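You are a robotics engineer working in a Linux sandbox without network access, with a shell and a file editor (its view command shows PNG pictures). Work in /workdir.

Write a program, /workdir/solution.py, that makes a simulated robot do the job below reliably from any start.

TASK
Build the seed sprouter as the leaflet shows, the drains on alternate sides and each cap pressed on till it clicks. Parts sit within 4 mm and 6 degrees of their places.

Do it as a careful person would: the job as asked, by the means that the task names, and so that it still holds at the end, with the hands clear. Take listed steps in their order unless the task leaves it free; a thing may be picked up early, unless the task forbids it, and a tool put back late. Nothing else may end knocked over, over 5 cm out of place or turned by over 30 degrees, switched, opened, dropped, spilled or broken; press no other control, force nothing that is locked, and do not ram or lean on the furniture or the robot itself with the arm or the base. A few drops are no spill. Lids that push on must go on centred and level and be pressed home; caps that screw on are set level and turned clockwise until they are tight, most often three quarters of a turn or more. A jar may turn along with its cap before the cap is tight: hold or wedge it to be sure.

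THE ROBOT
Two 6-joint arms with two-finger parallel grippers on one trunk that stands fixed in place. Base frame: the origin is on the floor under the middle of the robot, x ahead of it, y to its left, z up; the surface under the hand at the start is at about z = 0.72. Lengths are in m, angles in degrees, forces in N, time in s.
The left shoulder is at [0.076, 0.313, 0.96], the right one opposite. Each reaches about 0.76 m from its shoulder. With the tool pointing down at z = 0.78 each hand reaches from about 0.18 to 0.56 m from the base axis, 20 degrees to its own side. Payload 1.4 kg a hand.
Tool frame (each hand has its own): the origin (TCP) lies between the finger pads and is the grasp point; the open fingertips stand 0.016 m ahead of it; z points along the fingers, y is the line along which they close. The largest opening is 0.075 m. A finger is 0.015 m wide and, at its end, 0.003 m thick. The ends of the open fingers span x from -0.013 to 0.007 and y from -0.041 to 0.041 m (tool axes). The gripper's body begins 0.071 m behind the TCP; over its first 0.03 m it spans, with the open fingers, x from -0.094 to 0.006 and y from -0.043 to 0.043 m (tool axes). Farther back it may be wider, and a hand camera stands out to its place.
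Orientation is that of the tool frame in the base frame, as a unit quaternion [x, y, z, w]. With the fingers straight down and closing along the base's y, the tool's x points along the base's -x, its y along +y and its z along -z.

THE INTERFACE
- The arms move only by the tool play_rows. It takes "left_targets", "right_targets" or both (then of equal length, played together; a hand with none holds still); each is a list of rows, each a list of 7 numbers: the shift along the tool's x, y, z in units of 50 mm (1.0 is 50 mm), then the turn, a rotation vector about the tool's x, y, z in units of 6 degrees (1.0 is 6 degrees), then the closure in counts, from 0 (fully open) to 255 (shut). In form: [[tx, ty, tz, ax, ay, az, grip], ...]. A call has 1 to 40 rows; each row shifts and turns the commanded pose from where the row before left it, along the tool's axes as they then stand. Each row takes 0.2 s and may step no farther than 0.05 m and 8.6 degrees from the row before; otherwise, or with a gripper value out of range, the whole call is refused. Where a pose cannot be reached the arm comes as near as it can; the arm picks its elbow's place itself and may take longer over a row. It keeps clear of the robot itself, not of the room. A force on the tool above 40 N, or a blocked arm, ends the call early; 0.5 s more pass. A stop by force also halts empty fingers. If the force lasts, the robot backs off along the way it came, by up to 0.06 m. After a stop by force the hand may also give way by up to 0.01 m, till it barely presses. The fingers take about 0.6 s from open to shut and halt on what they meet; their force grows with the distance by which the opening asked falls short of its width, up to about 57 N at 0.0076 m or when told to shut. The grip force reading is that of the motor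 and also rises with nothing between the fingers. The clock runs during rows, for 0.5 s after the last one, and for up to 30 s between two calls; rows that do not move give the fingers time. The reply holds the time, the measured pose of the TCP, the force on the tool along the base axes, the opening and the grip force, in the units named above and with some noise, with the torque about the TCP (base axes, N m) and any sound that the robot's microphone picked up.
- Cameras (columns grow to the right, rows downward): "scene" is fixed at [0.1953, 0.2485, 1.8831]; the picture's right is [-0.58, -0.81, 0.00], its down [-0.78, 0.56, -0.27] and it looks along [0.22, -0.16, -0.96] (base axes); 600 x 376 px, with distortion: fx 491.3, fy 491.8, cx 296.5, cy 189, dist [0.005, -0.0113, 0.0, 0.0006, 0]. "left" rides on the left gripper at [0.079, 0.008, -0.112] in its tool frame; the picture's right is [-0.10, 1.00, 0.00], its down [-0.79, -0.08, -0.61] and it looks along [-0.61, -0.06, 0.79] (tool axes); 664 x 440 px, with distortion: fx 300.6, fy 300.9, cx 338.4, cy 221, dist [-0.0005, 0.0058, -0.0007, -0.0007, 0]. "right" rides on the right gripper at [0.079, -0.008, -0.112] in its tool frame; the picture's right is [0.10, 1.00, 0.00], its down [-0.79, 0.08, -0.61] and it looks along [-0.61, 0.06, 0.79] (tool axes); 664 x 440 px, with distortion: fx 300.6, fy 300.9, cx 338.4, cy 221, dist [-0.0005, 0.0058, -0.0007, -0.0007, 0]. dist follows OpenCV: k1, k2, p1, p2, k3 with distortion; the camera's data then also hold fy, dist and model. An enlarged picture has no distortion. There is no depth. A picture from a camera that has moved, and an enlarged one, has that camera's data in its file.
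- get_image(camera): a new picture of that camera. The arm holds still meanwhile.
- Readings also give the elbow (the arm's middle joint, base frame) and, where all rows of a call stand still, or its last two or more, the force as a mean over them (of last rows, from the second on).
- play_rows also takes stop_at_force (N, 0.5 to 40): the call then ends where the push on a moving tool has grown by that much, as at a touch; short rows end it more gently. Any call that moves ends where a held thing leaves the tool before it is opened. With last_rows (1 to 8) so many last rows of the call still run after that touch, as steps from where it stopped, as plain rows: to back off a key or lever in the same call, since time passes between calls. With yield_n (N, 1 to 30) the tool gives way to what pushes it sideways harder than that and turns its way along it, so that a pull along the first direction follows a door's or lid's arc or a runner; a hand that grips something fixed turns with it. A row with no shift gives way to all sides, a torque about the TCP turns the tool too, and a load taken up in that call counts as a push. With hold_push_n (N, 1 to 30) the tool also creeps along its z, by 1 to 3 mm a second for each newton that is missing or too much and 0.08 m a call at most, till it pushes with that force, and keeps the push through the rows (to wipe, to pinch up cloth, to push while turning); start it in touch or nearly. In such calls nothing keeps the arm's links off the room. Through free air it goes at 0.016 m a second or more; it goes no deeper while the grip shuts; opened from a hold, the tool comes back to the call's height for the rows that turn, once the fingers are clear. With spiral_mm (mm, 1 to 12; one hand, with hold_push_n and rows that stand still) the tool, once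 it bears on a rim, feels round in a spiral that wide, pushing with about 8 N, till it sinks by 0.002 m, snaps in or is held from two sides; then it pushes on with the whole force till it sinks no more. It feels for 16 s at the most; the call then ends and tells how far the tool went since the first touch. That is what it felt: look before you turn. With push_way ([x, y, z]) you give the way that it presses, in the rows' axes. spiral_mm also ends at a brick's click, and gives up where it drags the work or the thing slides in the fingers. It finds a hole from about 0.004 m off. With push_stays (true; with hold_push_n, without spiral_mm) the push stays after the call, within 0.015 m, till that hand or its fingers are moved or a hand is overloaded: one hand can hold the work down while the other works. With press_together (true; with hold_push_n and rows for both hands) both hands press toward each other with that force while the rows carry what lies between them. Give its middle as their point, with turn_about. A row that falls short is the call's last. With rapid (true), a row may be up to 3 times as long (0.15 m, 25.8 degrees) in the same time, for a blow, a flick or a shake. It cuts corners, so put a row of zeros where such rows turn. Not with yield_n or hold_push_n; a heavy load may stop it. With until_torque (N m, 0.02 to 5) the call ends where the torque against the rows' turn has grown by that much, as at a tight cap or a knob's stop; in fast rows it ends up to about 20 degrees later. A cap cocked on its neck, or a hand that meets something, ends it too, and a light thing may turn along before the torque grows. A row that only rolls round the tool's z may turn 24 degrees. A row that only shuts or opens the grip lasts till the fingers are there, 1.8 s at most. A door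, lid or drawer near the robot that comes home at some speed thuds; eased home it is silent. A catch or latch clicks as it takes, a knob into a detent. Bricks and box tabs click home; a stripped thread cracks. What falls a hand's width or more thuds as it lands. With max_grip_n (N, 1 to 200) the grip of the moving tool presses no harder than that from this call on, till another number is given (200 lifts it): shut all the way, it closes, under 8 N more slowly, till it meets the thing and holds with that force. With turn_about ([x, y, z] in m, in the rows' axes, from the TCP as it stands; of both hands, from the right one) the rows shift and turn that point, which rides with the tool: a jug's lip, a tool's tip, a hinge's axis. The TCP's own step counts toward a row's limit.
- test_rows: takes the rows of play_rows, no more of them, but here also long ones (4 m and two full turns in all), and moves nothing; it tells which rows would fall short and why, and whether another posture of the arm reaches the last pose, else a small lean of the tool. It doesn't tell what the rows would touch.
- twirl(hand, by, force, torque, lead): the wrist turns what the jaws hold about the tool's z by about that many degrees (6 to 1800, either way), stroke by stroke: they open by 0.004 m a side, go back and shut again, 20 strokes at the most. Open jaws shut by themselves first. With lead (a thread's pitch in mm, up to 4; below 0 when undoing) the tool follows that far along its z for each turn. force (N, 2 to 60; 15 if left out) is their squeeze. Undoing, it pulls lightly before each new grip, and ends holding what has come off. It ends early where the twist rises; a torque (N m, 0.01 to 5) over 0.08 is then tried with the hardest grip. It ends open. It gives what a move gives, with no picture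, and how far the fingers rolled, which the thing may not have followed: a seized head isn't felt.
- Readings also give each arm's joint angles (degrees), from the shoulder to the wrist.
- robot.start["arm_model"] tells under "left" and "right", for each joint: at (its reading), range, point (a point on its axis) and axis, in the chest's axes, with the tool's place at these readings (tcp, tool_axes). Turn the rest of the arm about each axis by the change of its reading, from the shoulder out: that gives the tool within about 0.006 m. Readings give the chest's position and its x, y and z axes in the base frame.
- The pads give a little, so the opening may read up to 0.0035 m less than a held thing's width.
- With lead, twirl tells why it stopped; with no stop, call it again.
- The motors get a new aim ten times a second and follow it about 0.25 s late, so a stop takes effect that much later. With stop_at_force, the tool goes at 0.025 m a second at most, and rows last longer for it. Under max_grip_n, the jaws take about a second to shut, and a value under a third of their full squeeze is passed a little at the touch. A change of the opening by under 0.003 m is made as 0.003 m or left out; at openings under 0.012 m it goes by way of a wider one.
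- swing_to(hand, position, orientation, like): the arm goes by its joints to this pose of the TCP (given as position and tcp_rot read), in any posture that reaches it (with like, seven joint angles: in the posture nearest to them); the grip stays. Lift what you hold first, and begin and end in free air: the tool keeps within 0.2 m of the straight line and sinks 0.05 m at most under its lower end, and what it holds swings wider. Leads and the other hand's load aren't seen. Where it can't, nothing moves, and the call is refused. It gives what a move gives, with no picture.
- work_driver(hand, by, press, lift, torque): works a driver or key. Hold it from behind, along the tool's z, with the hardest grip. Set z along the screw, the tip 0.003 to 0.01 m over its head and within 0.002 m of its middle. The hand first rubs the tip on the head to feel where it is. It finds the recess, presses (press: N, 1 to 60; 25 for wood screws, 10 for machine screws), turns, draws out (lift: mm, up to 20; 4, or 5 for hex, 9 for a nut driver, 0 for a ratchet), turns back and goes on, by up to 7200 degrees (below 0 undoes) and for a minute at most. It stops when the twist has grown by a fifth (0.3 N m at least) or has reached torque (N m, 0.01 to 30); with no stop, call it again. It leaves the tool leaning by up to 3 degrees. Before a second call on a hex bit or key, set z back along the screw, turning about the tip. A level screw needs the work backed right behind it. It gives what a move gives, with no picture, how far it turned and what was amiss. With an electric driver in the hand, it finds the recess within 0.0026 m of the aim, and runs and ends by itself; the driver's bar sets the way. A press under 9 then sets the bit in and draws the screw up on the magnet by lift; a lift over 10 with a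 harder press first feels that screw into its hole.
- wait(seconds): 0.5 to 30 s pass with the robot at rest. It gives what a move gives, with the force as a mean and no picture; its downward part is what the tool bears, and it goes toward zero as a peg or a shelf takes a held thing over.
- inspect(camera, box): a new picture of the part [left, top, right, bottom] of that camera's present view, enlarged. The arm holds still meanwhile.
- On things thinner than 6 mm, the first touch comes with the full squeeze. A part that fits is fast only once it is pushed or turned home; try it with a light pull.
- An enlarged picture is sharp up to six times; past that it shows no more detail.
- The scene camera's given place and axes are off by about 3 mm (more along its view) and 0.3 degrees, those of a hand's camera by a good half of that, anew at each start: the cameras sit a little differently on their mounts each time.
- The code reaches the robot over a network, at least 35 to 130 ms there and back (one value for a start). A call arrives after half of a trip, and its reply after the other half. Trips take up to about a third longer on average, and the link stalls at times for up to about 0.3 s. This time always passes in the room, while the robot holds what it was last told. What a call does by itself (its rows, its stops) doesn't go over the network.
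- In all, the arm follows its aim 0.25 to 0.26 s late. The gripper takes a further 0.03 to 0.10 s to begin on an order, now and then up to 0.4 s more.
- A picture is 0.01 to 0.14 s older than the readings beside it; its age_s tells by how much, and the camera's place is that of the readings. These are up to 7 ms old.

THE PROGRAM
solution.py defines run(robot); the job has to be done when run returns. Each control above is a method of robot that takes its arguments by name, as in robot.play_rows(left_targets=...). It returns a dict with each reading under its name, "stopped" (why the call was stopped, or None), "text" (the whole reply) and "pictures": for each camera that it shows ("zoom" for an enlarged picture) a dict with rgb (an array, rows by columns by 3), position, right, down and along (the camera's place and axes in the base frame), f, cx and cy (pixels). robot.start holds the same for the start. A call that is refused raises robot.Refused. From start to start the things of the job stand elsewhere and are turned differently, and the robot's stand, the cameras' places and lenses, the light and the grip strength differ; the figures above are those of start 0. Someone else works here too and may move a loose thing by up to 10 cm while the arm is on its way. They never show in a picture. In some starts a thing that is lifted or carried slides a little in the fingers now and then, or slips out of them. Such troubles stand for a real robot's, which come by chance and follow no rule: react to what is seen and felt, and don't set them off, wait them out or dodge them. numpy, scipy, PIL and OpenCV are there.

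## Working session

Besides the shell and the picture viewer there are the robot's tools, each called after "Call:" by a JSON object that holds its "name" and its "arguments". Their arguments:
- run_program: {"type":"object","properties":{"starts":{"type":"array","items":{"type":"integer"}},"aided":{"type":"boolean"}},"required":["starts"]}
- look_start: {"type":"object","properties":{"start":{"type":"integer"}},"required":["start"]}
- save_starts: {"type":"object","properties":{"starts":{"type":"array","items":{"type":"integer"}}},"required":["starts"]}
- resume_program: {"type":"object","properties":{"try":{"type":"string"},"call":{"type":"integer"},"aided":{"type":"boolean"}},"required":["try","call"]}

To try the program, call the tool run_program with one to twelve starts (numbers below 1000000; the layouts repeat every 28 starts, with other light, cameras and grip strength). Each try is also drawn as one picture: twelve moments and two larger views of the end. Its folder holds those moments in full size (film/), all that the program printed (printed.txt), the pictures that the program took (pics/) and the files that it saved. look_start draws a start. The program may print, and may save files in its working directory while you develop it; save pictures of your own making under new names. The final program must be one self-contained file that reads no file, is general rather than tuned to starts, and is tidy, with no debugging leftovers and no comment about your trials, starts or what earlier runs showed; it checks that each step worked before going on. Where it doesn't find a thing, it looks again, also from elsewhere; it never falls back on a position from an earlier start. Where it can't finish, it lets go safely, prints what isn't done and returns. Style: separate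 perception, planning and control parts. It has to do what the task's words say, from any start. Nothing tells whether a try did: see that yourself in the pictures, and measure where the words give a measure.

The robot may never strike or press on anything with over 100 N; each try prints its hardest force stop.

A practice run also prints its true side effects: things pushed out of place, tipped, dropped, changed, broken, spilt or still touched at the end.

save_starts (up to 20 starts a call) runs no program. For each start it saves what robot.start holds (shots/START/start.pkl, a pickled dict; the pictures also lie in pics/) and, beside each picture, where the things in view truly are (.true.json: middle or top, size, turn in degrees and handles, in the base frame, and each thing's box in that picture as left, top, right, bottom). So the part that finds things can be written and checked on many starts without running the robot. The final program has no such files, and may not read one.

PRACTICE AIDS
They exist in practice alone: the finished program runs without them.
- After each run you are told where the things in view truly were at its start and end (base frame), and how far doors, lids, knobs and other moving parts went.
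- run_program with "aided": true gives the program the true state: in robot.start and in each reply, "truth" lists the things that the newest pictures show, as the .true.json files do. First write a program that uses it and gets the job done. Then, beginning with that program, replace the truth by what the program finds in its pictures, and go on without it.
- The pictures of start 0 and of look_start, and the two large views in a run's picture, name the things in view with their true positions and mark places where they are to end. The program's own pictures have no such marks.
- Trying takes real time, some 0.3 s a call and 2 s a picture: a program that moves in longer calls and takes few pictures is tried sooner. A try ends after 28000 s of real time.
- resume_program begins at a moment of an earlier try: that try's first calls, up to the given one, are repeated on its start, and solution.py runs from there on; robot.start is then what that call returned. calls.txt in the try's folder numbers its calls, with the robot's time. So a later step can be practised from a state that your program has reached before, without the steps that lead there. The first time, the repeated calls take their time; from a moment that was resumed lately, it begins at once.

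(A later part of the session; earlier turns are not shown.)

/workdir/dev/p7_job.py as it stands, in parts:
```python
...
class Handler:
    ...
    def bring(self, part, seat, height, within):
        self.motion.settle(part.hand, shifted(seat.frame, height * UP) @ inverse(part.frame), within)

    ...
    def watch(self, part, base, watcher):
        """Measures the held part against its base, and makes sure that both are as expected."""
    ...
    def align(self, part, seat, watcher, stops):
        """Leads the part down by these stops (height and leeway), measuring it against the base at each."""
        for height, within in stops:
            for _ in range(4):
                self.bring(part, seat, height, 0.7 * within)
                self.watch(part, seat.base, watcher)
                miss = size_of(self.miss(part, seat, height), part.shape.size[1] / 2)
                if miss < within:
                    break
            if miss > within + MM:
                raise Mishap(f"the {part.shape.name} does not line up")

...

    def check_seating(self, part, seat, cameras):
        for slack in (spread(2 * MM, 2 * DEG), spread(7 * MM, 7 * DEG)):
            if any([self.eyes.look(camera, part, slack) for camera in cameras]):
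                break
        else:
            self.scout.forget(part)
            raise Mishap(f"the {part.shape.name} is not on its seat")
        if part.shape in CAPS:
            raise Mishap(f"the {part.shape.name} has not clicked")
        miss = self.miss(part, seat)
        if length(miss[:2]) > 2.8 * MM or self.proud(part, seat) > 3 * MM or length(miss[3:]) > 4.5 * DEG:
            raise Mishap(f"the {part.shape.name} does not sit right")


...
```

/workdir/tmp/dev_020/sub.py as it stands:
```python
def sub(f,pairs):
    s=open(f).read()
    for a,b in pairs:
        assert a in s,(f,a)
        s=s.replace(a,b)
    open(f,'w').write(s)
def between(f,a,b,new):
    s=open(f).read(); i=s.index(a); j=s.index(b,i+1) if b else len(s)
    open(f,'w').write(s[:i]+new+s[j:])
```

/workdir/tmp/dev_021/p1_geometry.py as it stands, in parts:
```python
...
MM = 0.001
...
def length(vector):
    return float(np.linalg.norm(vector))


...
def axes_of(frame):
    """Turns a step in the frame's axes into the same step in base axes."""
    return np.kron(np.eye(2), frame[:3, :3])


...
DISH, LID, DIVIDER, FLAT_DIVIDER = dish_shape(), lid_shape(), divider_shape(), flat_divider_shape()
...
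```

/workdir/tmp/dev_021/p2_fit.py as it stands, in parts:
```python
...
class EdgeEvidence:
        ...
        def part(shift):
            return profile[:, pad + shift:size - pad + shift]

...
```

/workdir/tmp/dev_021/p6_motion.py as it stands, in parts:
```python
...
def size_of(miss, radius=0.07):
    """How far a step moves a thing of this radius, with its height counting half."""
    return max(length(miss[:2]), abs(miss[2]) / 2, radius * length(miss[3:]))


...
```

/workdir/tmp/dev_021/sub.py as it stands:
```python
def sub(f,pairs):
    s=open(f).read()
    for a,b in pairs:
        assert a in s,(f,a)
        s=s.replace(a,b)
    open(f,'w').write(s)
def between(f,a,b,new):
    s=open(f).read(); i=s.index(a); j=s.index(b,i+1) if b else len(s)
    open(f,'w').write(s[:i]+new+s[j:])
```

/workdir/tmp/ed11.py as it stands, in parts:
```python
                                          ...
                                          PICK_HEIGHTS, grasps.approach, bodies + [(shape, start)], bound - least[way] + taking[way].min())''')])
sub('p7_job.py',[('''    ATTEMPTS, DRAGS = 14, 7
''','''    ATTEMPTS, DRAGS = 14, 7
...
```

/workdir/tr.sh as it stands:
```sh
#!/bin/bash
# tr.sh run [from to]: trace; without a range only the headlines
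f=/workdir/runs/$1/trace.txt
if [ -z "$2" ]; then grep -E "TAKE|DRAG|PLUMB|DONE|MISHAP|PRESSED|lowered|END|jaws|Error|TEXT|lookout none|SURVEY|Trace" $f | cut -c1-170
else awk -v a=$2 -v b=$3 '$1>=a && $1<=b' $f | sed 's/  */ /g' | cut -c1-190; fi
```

```bash
cd /workdir && cat dev/p2_fit.py
```

```text
# ======================================================================================
# Perception
# ======================================================================================


# Each colour's range of hue (degrees), saturation and value.
COLOURS = {"red": ((-22, 14), (0.45, 1), (0.2, 1)), "yellow": ((36, 64), (0.5, 1), (0.4, 1)),
           "wood": ((16, 46), (0.33, 0.9), (0.12, 0.85)), "green": ((72, 150), (0.35, 1), (0.1, 1)),
           "blue": ((190, 230), (0.4, 1), (0.15, 1)), "white": ((-30, 330), (0, 0.22), (0.35, 1))}


def to_hsv(rgb):
    hsv = cv2.cvtColor(np.clip(rgb, 0, 1).astype(np.float32), cv2.COLOR_RGB2HSV)
    hsv[..., 0] = (hsv[..., 0] + 30) % 360 - 30
    return hsv


def resemblance(tones, colour):
    """From 0 to 1: how well these tones pass for the colour, in shade or sheen too."""
    if colour == "wood":
        return np.maximum(resemblance(tones, "yellow"), resemblance(tones, "white"))
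    hue, saturation, value = np.moveaxis(to_hsv(tones ** 2), -1, 0)
    if colour == "white":
        return np.clip((0.5 - saturation) / 0.15, 0, 1) * np.clip((value - 0.12) / 0.1, 0, 1)
    low, high = COLOURS[colour][0]
    return np.clip((saturation - 0.12) / 0.13, 0, 1) * (hue > low - 20) * (hue < high + 15)


class Picture:
    """A camera's view: its lens, the best guess of its true pose, its pixels, and what the grippers hide."""

    def __init__(self, data, camera):
        self.camera = camera
        self.rgb = np.asarray(data["rgb"])
        self.height, self.width = self.rgb.shape[:2]
        u, _, v = np.linalg.svd(np.column_stack([data["right"], data["down"], data["along"]]))
        self.read_pose = pose(u @ v, data["position"])
        self.pose = self.read_pose
        self.focal = np.array([data["f"], data.get("fy", data["f"])], float)
        self.centre = np.array([data["cx"], data["cy"]], float) - 0.5
        self.lens = np.array(data.get("dist", np.zeros(5)), float)
        self.tones = cv2.GaussianBlur(np.sqrt(self.rgb.astype(np.float32) / 255), (0, 0), 0.6)
        self.hidden = np.zeros((self.height, self.width), np.uint8)

    def moved(self, frame):
        """The same lens at another pose, to foresee what it would show."""
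        view = copy.copy(self)
        view.pose, view.hidden = frame, np.zeros_like(self.hidden)
        return view

    @property
    def eye(self):
        return self.pose[:3, 3]

    def project(self, points):
        local = apply(inverse(self.pose), points)
        depth = np.maximum(local[..., 2], 5 * MM)
        x, y = local[..., 0] / depth, local[..., 1] / depth
        k1, k2, p1, p2, k3 = self.lens
        r = np.minimum(x * x + y * y, 3.0)
        gain = 1 + r * (k1 + r * (k2 + r * k3))
        return np.stack([x * gain + p2 * r + 2 * (p1 * x * y + p2 * x * x) * (r < 3),
                         y * gain + p1 * r + 2 * (p2 * x * y + p1 * y * y) * (r < 3)], -1) * self.focal + self.centre

    def rays(self, pixels):
        plain = (np.asarray(pixels, float).reshape(-1, 1, 2) - self.centre) / self.focal
        plain = cv2.undistortPoints(plain, np.eye(3), self.lens).reshape(-1, 2)
        ways = np.c_[plain, np.ones(len(plain))] @ self.pose[:3, :3].T
        return ways / np.linalg.norm(ways, axis=1)[:, None]

    def on_level(self, pixels, z):
        ways = self.rays(pixels)
        return self.eye + ways * ((z - self.eye[2]) / np.minimum(ways[:, 2], -0.02))[:, None]

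    def shows(self, pixels, border=3):
        column, row = np.round(np.clip(pixels, -1, 1e4)).astype(int).T
        inside = (column >= border) & (column < self.width - border) & (row >= border) & (row < self.height - border)
        return inside & (self.hidden[np.clip(row, 0, self.height - 1), np.clip(column, 0, self.width - 1)] == 0)

    def hide(self, hulls, margin):
        """Marks convex bodies (corner points in the base frame), grown by the margin, as hiding."""
        for corners in hulls:
            depth = apply(inverse(self.pose), corners)[:, 2]
            if depth.min() > 15 * MM:
                outline = cv2.convexHull(np.clip(self.project(corners), -5000, 5000).round().astype(np.int32))
                cv2.fillConvexPoly(self.hidden, outline, 1)
                cv2.polylines(self.hidden, [outline], True, 1, max(1, int(2 * margin * self.focal[0] / depth.mean())))


def sample(image, pixels):
    pixels = pixels.astype(np.float32)
    return cv2.remap(image, pixels[..., 0], pixels[..., 1], cv2.INTER_LINEAR, borderMode=cv2.BORDER_REPLICATE)


def hidden_by(bodies, points, eye):
    """Which of the points these bodies hide from the eye."""
    hidden = np.zeros(len(points), bool)
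    for shape, frame in bodies:
        back = inverse(frame)
        hidden |= shape.hides(apply(back, points), apply(back, eye))
    return hidden


def visible_edges(picture, shape, frame, others=()):
    """The part's edge points (base frame) that should show, with their tangents and kinds."""
    eye = apply(inverse(frame), picture.eye)
    points, tangents, kinds = shape.edges(eye)
    keep = ~shape.hides(points, eye)
    points = apply(frame, points)
    keep &= ~hidden_by(others, points, picture.eye)
    keep &= picture.shows(picture.project(points)) & ((points - picture.eye) @ picture.pose[:3, 2] > 20 * MM)
    return points[keep], tangents[keep] @ frame[:3, :3].T, kinds[keep]


class EdgeEvidence:
    """For each visible edge point of a part: the picture's edges across it, and how a step moves it."""

    CANDIDATES = 5

    def __init__(self, picture, shape, frame, doubt, others):
        points, tangents, self.kinds = visible_edges(picture, shape, frame, others)
        self.count = len(points)
        if not self.count:
            return
        pixels = picture.project(points)
        along = picture.project(points + 0.1 * MM * tangents) - pixels
        along /= np.linalg.norm(along, axis=1)[:, None] + 1e-12
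        across = np.c_[-along[:, 1], along[:, 0]]
        slope = np.stack([((picture.project(points + 0.01 * MM * axis) - pixels) * across).sum(1) / (0.01 * MM)
                          for axis in np.eye(3)], 1)
        self.jacobian = np.c_[slope, np.cross(points - frame[:3, 3], slope)]
        sway = np.sqrt(np.einsum("ni,ij,nj->n", self.jacobian, doubt, self.jacobian))
        per_mm = float(np.median(np.linalg.norm(slope, axis=1))) * MM
        self.grain = max(1.0, per_mm / 3.5)
        self.reach = float(np.clip(2.5 * np.percentile(sway, 80), 4, 45 * self.grain))
        self.jacobian /= self.grain
        self.worth = np.where(self.kinds == MAIN, 1.0, 0.6)
        back, aside = inverse(frame), slope / np.linalg.norm(slope, axis=1)[:, None] * 0.8 * MM
        covered = [shape.hides(apply(back, points + way * aside), apply(back, picture.eye), behind=True) for way in (-1, 1)]
        self._find_candidates(picture, pixels, along, across, per_mm, covered, shape.colour)

    def _find_candidates(self, picture, pixels, along, across, per_mm, covered, colour):
        gap = int(round(2 * self.grain))
        width = max(3, int(round(2.2 * per_mm)))
        pad = max(gap, width)
        offsets = np.arange(-int(2 * self.reach) - pad, int(2 * self.reach) + pad + 1) * 0.5
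        line = pixels[:, None] + across[:, None] * offsets[None, :, None]
        profile = np.mean([sample(picture.tones, line + along[:, None] * a) for a in (-3, -1.5, 0, 1.5, 3)], axis=0)
        size = len(offsets)

        def part(shift):
            return profile[:, pad + shift:size - pad + shift]

        response = np.linalg.norm(part(gap) - part(-gap), axis=2)
        groove = np.minimum(part(width).sum(2), part(-width).sum(2)) - part(0).sum(2)
        smooth = (part(width) + part(-width)).sum(2) / 2 - part(0).sum(2)
        ring = self.kinds == RING
        response[ring] = np.maximum(smooth, 0)[ring]
        peaks = np.zeros_like(response)
        peaks[:, 1:-1] = response[:, 1:-1] * ((response[:, 1:-1] > response[:, :-2]) & (response[:, 1:-1] >= response[:, 2:]))
        peaks[ring] *= (groove > 0.3 * smooth)[ring]
        coloured = resemblance(profile, colour)
        tint = np.maximum(covered[0][:, None] * coloured[:, :-2 * pad], covered[1][:, None] * coloured[:, 2 * pad:])
        tint = np.where((covered[0] | covered[1])[:, None], 0.4 + 0.6 * tint, 1.0).astype(np.float32)
        best = np.clip(np.argsort(-peaks * tint, axis=1)[:, :self.CANDIDATES], 1, peaks.shape[1] - 2)
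        rows = np.arange(len(peaks))[:, None]
        before, at, after = response[rows, best - 1], response[rows, best], response[rows, best + 1]
        fine = np.clip(0.5 * (before - after) / np.minimum(before - 2 * at + after, -1e-9), -0.5, 0.5)
        self.offsets = offsets[pad + best] + 0.5 * fine
        strength = peaks[rows, best] ** 2
        found = pixels[:, None] + across[:, None] * self.offsets[..., None]
        shown = picture.shows(found.reshape(-1, 2), 1).reshape(best.shape)
        self.weights = strength / (strength + 0.016 ** 2) * tint[rows, best] * shown
        self.offsets = (self.offsets / self.grain).astype(np.float32)

    def likeness(self, steps, width, stride=1):
        """For each step, edge point and candidate: how well they agree."""
        moved = (steps @ self.jacobian[::stride].T).astype(np.float32)
        miss = self.offsets[None, ::stride] - moved[:, :, None]
        return self.weights[::stride] * np.exp(-0.5 * np.minimum((miss / width) ** 2, 40))

    def gain(self, steps, width, stride):
        return 0.25 * stride * np.log(self.likeness(steps, width, stride).max(2) + 0.25) @ self.worth[::stride]

    def normal_equations(self, steps, width):
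        like = self.likeness(steps, width)
        share = like / (like.sum(2, keepdims=True) + 0.15) * (self.worth / (4 * max(width, 0.7) ** 2))[:, None]
        return (self.jacobian.T * share.sum(2)[:, None]) @ self.jacobian, (share * self.offsets).sum(2) @ self.jacobian


class Fit:
    """A fitted pose, what the picture tells of it, and the share of each kind of edge that was found.

    Information and pull are the two sides of the normal equations for the step from the guess.
    """

    def __init__(self, guess, frame, information, pull, kinds, support):
        self.guess, self.frame, self.information, self.pull = guess, frame, information, pull
        self.seen = int((kinds == MAIN).sum())
        shown = np.array([(kinds == kind).sum() > 5 for kind in (MAIN, MINOR, RING)])
        shares = [float(support[kinds == kind].mean()) if shown[kind] else 0.0 for kind in (MAIN, MINOR, RING)]
        self.main, self.minor, self.rings = shares
        self.score = float(np.average(shares, weights=shown * (2, 1, 1) + 1e-9))


def fit_edges(picture, shape, guess, doubt, others=()):
    """Fits the part's pose to the edges in the picture. Doubt is the covariance of the guess."""
    belief = np.linalg.inv(doubt)
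    frame, search = guess, doubt
    result = Fit(guess, guess, np.zeros((6, 6)), np.zeros(6), np.zeros(0), np.zeros(0))
    for turn in range(3):
        evidence = EdgeEvidence(picture, shape, frame, search, others)
        if evidence.count < 12:
            break
        home, reach = step_between(frame, guess), evidence.reach / evidence.grain

        def merit(steps, width, stride=1):
            away = steps - home
            return evidence.gain(steps, width, stride) - 0.5 * np.einsum("ki,ij,kj->k", away, belief, away)

        steps, widths = np.zeros((1, 6)), (1.2, 0.8, 0.6, 0.6)
        if turn == 0 and reach > 4.5:
            draws = np.random.default_rng(0).standard_normal((1500, 6)) * np.linspace(0.2, 1.1, 1500)[:, None]
            draws = draws @ np.linalg.cholesky(search).T
            coarse = max(1.5, reach / 7)
            ranked = np.argsort(-merit(draws, coarse, max(1, evidence.count // 130)))
            steps, widths = np.vstack([steps, draws[ranked[:15]]]), np.geomspace(coarse, 0.6, 12)
        for width in widths:
            information, pull = evidence.normal_equations(steps, width)
            steps = np.linalg.solve(information + belief, (pull + belief @ home)[..., None])[..., 0]
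        best = int(np.argmax(merit(steps, 0.8)))
        frame = nudged(frame, steps[best])
        result = Fit(guess, frame, information[best], (information[best] + belief) @ step_between(guess, frame),
                     evidence.kinds, evidence.likeness(steps[best:best + 1], 1.0)[0].max(1))
        search = np.linalg.inv(information[best] + belief)
    return result


def fit_widely(picture, shape, guess, doubt, others):
    """Like fit_edges, but splits a doubt that is too wide for one search along its widest direction.

    A divider's long edges fit anywhere along its length, so that its ends need a finer search.
    """
    variances, ways = np.linalg.eigh(doubt[:3, :3])
    if variances[-1] < ((7 if shape in DIVIDERS else 20) * MM) ** 2:
        return fit_edges(picture, shape, guess, doubt, others)
    widest = doubt[:, :3] @ ways[:, -1] / math.sqrt(variances[-1])
    fits = [fit_edges(picture, shape, nudged(guess, share * widest), doubt - 0.85 * np.outer(widest, widest), others)
            for share in np.linspace(-2.1, 2.1, 7)]
    return max(fits, key=lambda fit: fit.score * min(fit.seen, 80, 0.8 * max(each.seen for each in fits)))


def lengthwise(shape, frame):
    """The doubt about how far along its own length a divider is; none for other parts."""
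    way = np.r_[frame[:3, 1], 0, 0, 0] * 7 * MM * (shape in DIVIDERS)
    return np.outer(way, way)
```

```bash
cd /workdir && f(){ ./tr.sh $1 $2 $3 | grep -v "loosen\| fit " | cut -c1-130; }; f 022_start63 280 299; echo; f 022_start60 192 208; echo; f 022_start64 190 207
```

```text
 280 318.8 play r 6 d=2.5 g255 (466.0 106.7 150.6) F [-1.0, 0.2, 2.5] o=2.2 
 282 318.8 bring to 25.5 from [0.8 1.4 37.1|0.4 -0.3 0.0]
 283 321.0 play r 5 d=11.7 g255 (465.8 104.9 139.6) F [-0.8, -1.8, 0.5] o=2.2 
 284 322.8 play r 6 d=1.3 g255 (463.6 106.4 139.1) F [-1.1, -1.3, 1.3] o=2.2 
 286 322.8 bring to 25.5 from [-0.8 0.1 25.5|-0.1 0.1 0.1]
 287 325.3 play r 6 d=0.8 g255 (464.2 105.0 139.1) F [3.0, 4.2, 0.4] o=2.2 
 288 327.1 play r 6 d=1.7 g255 (465.3 105.7 141.5) F [1.3, 1.7, 1.5] o=2.2 
 290 327.1 bring to 25.5 from [-0.1 0.1 27.5|-0.1 0.1 0.1]
 291 329.5 play r 6 d=2.0 g255 (464.9 106.6 138.8) F [-0.1, -0.8, 1.1] o=2.2 
 292 331.3 play r 6 d=1.7 g255 (463.7 105.7 138.4) F [2.0, 1.7, 0.5] o=2.2 
 294 331.3 bring to 25.5 from [-0.9 -0.3 24.3|0.1 -0.1 -0.1]
 295 333.7 play r 6 d=1.6 g255 (467.7 107.4 143.3) F [-4.9, -5.9, 1.1] o=2.2 
 296 335.4 play r 6 d=4.3 g255 (464.8 104.5 137.5) F [1.7, 3.4, 0.1] o=2.2 
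 298 335.4 MISHAP the divider does not line up
 299 338.1 play r 7 d=55.0 g255 (464.8 104.3 192.7) F [-2.8, -4.3, -1.6] o=2.2 
 299 338.1 INSTALL divider on (471,100,73.9 y89.9 t0.2)

 192 193.5 play r 5 d=8.3 g255 (421.0 -89.1 89.2) F [-1.5, -1.0, 2.1] o=17.6 
 193 195.2 play r 6 d=2.4 g255 (421.6 -89.1 87.3) F [-0.4, 0.6, 1.0] o=17.6 
 195 195.2 bring to 16.0 from [-0.8 0.4 16.5|-0.4 0.0 0.0]
 196 197.4 play r 6 d=1.1 g255 (422.8 -90.0 86.4) F [0.4, 1.4, 1.3] o=17.6 
 197 199.1 play r 6 d=1.5 g255 (422.6 -88.6 86.7) F [0.2, -0.6, 1.2] o=17.6 
 199 199.1 bring to 16.0 from [0.5 0.8 16.0|-0.2 0.2 0.0]
 200 201.2 play r 6 d=1.0 g255 (421.4 -89.2 86.4) F [-1.3, 0.1, 0.3] o=17.6 
 201 203.0 play r 6 d=1.3 g255 (422.2 -88.0 87.3) F [1.4, 1.0, 1.0] o=17.6 
 203 203.0 bring to 16.0 from [0.5 0.6 16.3|-0.2 -0.0 0.0]
 204 205.1 play r 6 d=0.9 g255 (421.4 -88.6 86.8) F [-0.8, -0.5, 1.3] o=17.6 
 205 206.8 play r 6 d=1.1 g255 (421.4 -86.9 86.2) F [0.8, -0.5, 1.0] o=17.6 
 207 206.8 MISHAP the siphon cap does not line up
 208 209.1 play r 7 d=55.0 g255 (422.2 -86.4 138.7) F [1.8, 0.9, -1.8] o=17.6 
 208 209.1 INSTALL siphon cap on (423,-51,38.8 y-90.1 t0.1)

 191 201.9 bring to 16.0 from [0.2 0.1 26.7|0.2 0.1 0.0]
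 192 204.0 play r 5 d=10.7 g255 (422.0 -33.0 87.7) F [-2.9, -2.7, 0.7] o=17.5 
 193 205.8 play r 6 d=1.5 g255 (423.9 -32.9 87.0) F [0.5, 0.2, 1.0] o=17.5 
 195 205.8 bring to 16.0 from [1.7 -0.3 15.5|-0.1 -0.1 -0.0]
 196 208.1 play r 6 d=1.7 g255 (422.1 -33.2 86.1) F [-0.1, 0.5, 1.4] o=17.5 
 197 209.9 play r 6 d=1.8 g255 (423.5 -32.0 88.4) F [-3.2, -1.4, 1.9] o=17.5 
 199 209.9 bring to 16.0 from [1.7 0.3 16.6|-0.1 -0.1 -0.0]
 200 212.1 play r 6 d=1.8 g255 (422.6 -31.9 87.7) F [-2.2, -1.0, 1.3] o=17.5 
 202 212.1 bring to 16.0 from [1.3 -0.2 16.6|-0.1 -0.1 -0.0]
 203 214.3 play r 6 d=1.4 g255 (420.4 -32.3 86.8) F [-3.4, -1.9, -0.5] o=17.5 
 204 216.1 play r 6 d=2.2 g255 (423.5 -31.3 87.1) F [1.1, 1.5, 0.2] o=17.5 
 206 216.1 MISHAP the siphon cap does not line up
 207 218.6 play r 7 d=55.0 g255 (422.9 -31.1 138.9) F [-1.2, -0.6, -2.8] o=17.5 
 207 218.6 INSTALL siphon cap on (421,0,38.9 y-90.3 t0.1)
```

```bash
cd /workdir && grep -h "ADD divider (" runs/021_*/trace.txt | cut -c1-120 | head -20; grep -h "DONE divider" runs/022_*/trace.txt | sed 's/.*rel //' | cut -c1-45 | paste - - - ; grep -rho '"tilt[a-z_]*": [0-9.]*' runs/021_start2/pics/*.true.json 2>/dev/null | sort | uniq -c | sort -k3 -n | head -20
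```

```text
 113  112.8 ADD divider (408,-300,7.9 y70.9 t0.0) err [-2  1  0] true t0
 760  971.9 ADD divider (420,-263,7.8 y70.8 t0.1) err [-2  0  0] true t0
 792 1026.7 ADD divider (394,-338,7.8 y70.8 t0.1) err [-3  1  0] true t0
 114  101.8 ADD divider (327,-253,8.0 y84.4 t0.0) err [-1  0  0] true t0
 312  353.8 ADD divider (323,-293,7.9 y84.4 t0.0) err [-1  1  0] true t0
 190  188.8 ADD divider (352,-360,7.9 y67.5 t0.0) err [ 0 -1  0] true t0
 487  527.3 ADD divider (337,-397,7.9 y67.5 t0.0) err [ 0 -2  0] true t0
 103   90.7 ADD divider (355,-337,8.0 y62.1 t0.0) err [-2  1  0] true t0
 164  187.0 ADD divider (372,-302,8.0 y62.1 t0.1) err [-3  0  0] true t1
 966  723.0 ADD divider (391,-265,8.0 y62.2 t0.2) err [-3  2  0] true t0
 136  145.7 ADD divider (451,-256,7.9 y97.6 t0.0) err [0 1 0] true t1
 396  561.5 ADD divider (446,-216,7.8 y97.7 t0.0) err [0 2 0] true t1
 151  149.4 ADD divider (398,-260,8.0 y113.0 t0.0) err [-1 -1  0] true t0
 385  501.6 ADD divider (413,-296,7.9 y112.9 t0.0) err [-1  0  0] true t0
 763 1009.2 ADD divider (429,-333,7.8 y112.9 t0.0) err [-1  0  0] true t1
 111   99.9 ADD divider (501,-271,7.9 y99.4 t0.0) err [-1  2  0] true t0
 135  135.1 ADD divider (507,-311,8.0 y99.4 t0.0) err [-1  2  0] true t1
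 105  110.8 ADD divider (392,-263,7.9 y57.4 t0.0) err [-1 -3  0] true t0
 214  260.8 ADD divider (435,-194,7.9 y57.6 t0.0) err [-1  0  0] true t1
 449  500.8 ADD divider (414,-228,7.9 y57.6 t0.1) err [-1  0  0] true t0
[0.1 -0.1 -0.0|1.8 -0.2 -0.2] at (420,50,49.9	[-0.2 0.3 -0.3|-1.1 0.0 0.2] at (421,51,84.4 	[0.1 -0.4 -0.7|-1.9 0.1 0.2] at (422,52,119.0
[0.7 0.4 -0.2|-1.1 -0.0 0.3] at (423,50,49.6 	[-0.0 -0.0 -0.2|-1.1 -0.0 -0.0] at (423,50,84	[-0.0 0.4 -0.1|-1.0 -0.1 0.0] at (423,51,120.
[0.0 0.2 -0.7|-0.2 0.0 -0.1] at (421,-0,49.5 	[0.9 0.4 -0.2|-0.2 0.1 0.0] at (422,0,85.1 y8	[0.4 0.8 -0.3|-0.2 0.0 0.1] at (422,2,119.7 y
[1.4 -0.1 -0.3|-1.3 -0.1 0.1] at (474,100,49.	[0.4 0.1 -0.4|1.4 0.0 0.1] at (473,101,84.5 y	[1.3 1.0 -0.9|1.6 0.1 0.2] at (475,100,119.0 
[-0.5 0.1 -0.1|-1.5 -0.1 -0.0] at (422,-51,49	[-0.1 -0.2 -0.3|-0.9 -0.1 -0.0] at (424,-51,8	[-0.1 -0.4 -0.4|-0.9 -0.1 0.1] at (423,-49,11
[-0.2 1.5 0.5|-0.1 -0.1 0.2] at (472,102,50.3	[0.6 0.5 -0.2|1.5 0.0 0.2] at (472,100,84.7 y	[0.7 0.1 -0.5|-1.6 0.1 0.1] at (474,100,119.6
[-0.8 0.8 -0.4|-0.2 0.0 0.2] at (422,-2,49.8 	[2.0 1.3 -0.1|-0.5 0.6 0.4] at (425,-1,85.0 y	[-2.1 0.8 -0.2|-0.4 0.3 0.5] at (421,0,119.8 
[0.4 0.9 0.3|-1.1 -0.0 -0.0] at (471,100,50.2	[1.6 0.3 -0.1|-1.0 -0.1 -0.2] at (473,100,84.	[0.4 0.8 -0.1|-1.3 -0.1 0.5] at (471,101,119.
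[2.1 -0.2 -0.6|1.2 -0.2 0.3] at (423,0,49.3 y	[1.9 -0.5 -0.2|1.1 0.2 0.1] at (424,-0,84.9 y	[1.6 -0.6 -0.4|-3.4 -0.1 0.2] at (424,-1,119.
[0.7 -0.3 -0.5|-2.2 -0.0 -0.1] at (423,-52,49	[-0.5 -0.3 -0.2|-1.3 0.0 0.2] at (423,-52,85.	[-0.2 0.4 -0.3|-1.6 -0.1 -0.1] at (424,-52,11
[-1.9 1.0 0.8|0.7 -0.7 0.3] at (420,-48,51.2 	[-0.4 0.7 -0.7|1.0 -0.2 0.4] at (422,-49,84.7	[0.2 -0.0 -0.2|-1.5 0.1 0.2] at (424,-49,120.
[0.2 -0.5 -0.4|-1.4 0.1 -0.0] at (421,48,50.0	[0.9 -0.2 -0.4|-1.5 0.0 0.1] at (422,48,85.0 	[0.4 -0.2 -0.4|-1.6 0.1 0.2] at (421,51,120.1
```

```bash
cd /workdir/dev && cat > ../tmp/ed12.py <<'E'
from sub import *
sub('p7_job.py',[('''            for _ in range(4):
                self.bring(part, seat, height, 0.7 * within)
                self.watch(part, seat.base, watcher)
                miss = size_of(self.miss(part, seat, height), part.shape.size[1] / 2)
                if miss < within:
                    break
            if miss > within + MM:
                raise Mishap''','''            for grace in (0, 0, 0.3, 0.6, 1, 1, 1):
                self.bring(part, seat, height, 0.7 * within)
                self.watch(part, seat.base, watcher)
                if size_of(self.miss(part, seat, height), part.shape.size[1] / 2) < within + grace * MM:
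                    break
            else:
                raise Mishap'''),
('''    def check_seating(self, part, seat, cameras):
''','''    def check_seating(self, part, seat, cameras):
        """Measures a part that was let go. A divider's place along its length and its lean count less: walls and ribs bound them."""
'''),
('''        miss = self.miss(part, seat)
        if length(miss[:2]) > 2.8''','''        miss = axes_of(seat.frame).T @ self.miss(part, seat) * ((1, 0.3, 1, 1, 0.5, 1) if part.shape is DIVIDER else 1)
        if length(miss[:2]) > 2.8''')])
E
PYTHONPATH=. python3 ../tmp/ed12.py && cd .. && ./build.sh
```

```text
2524 lines
```

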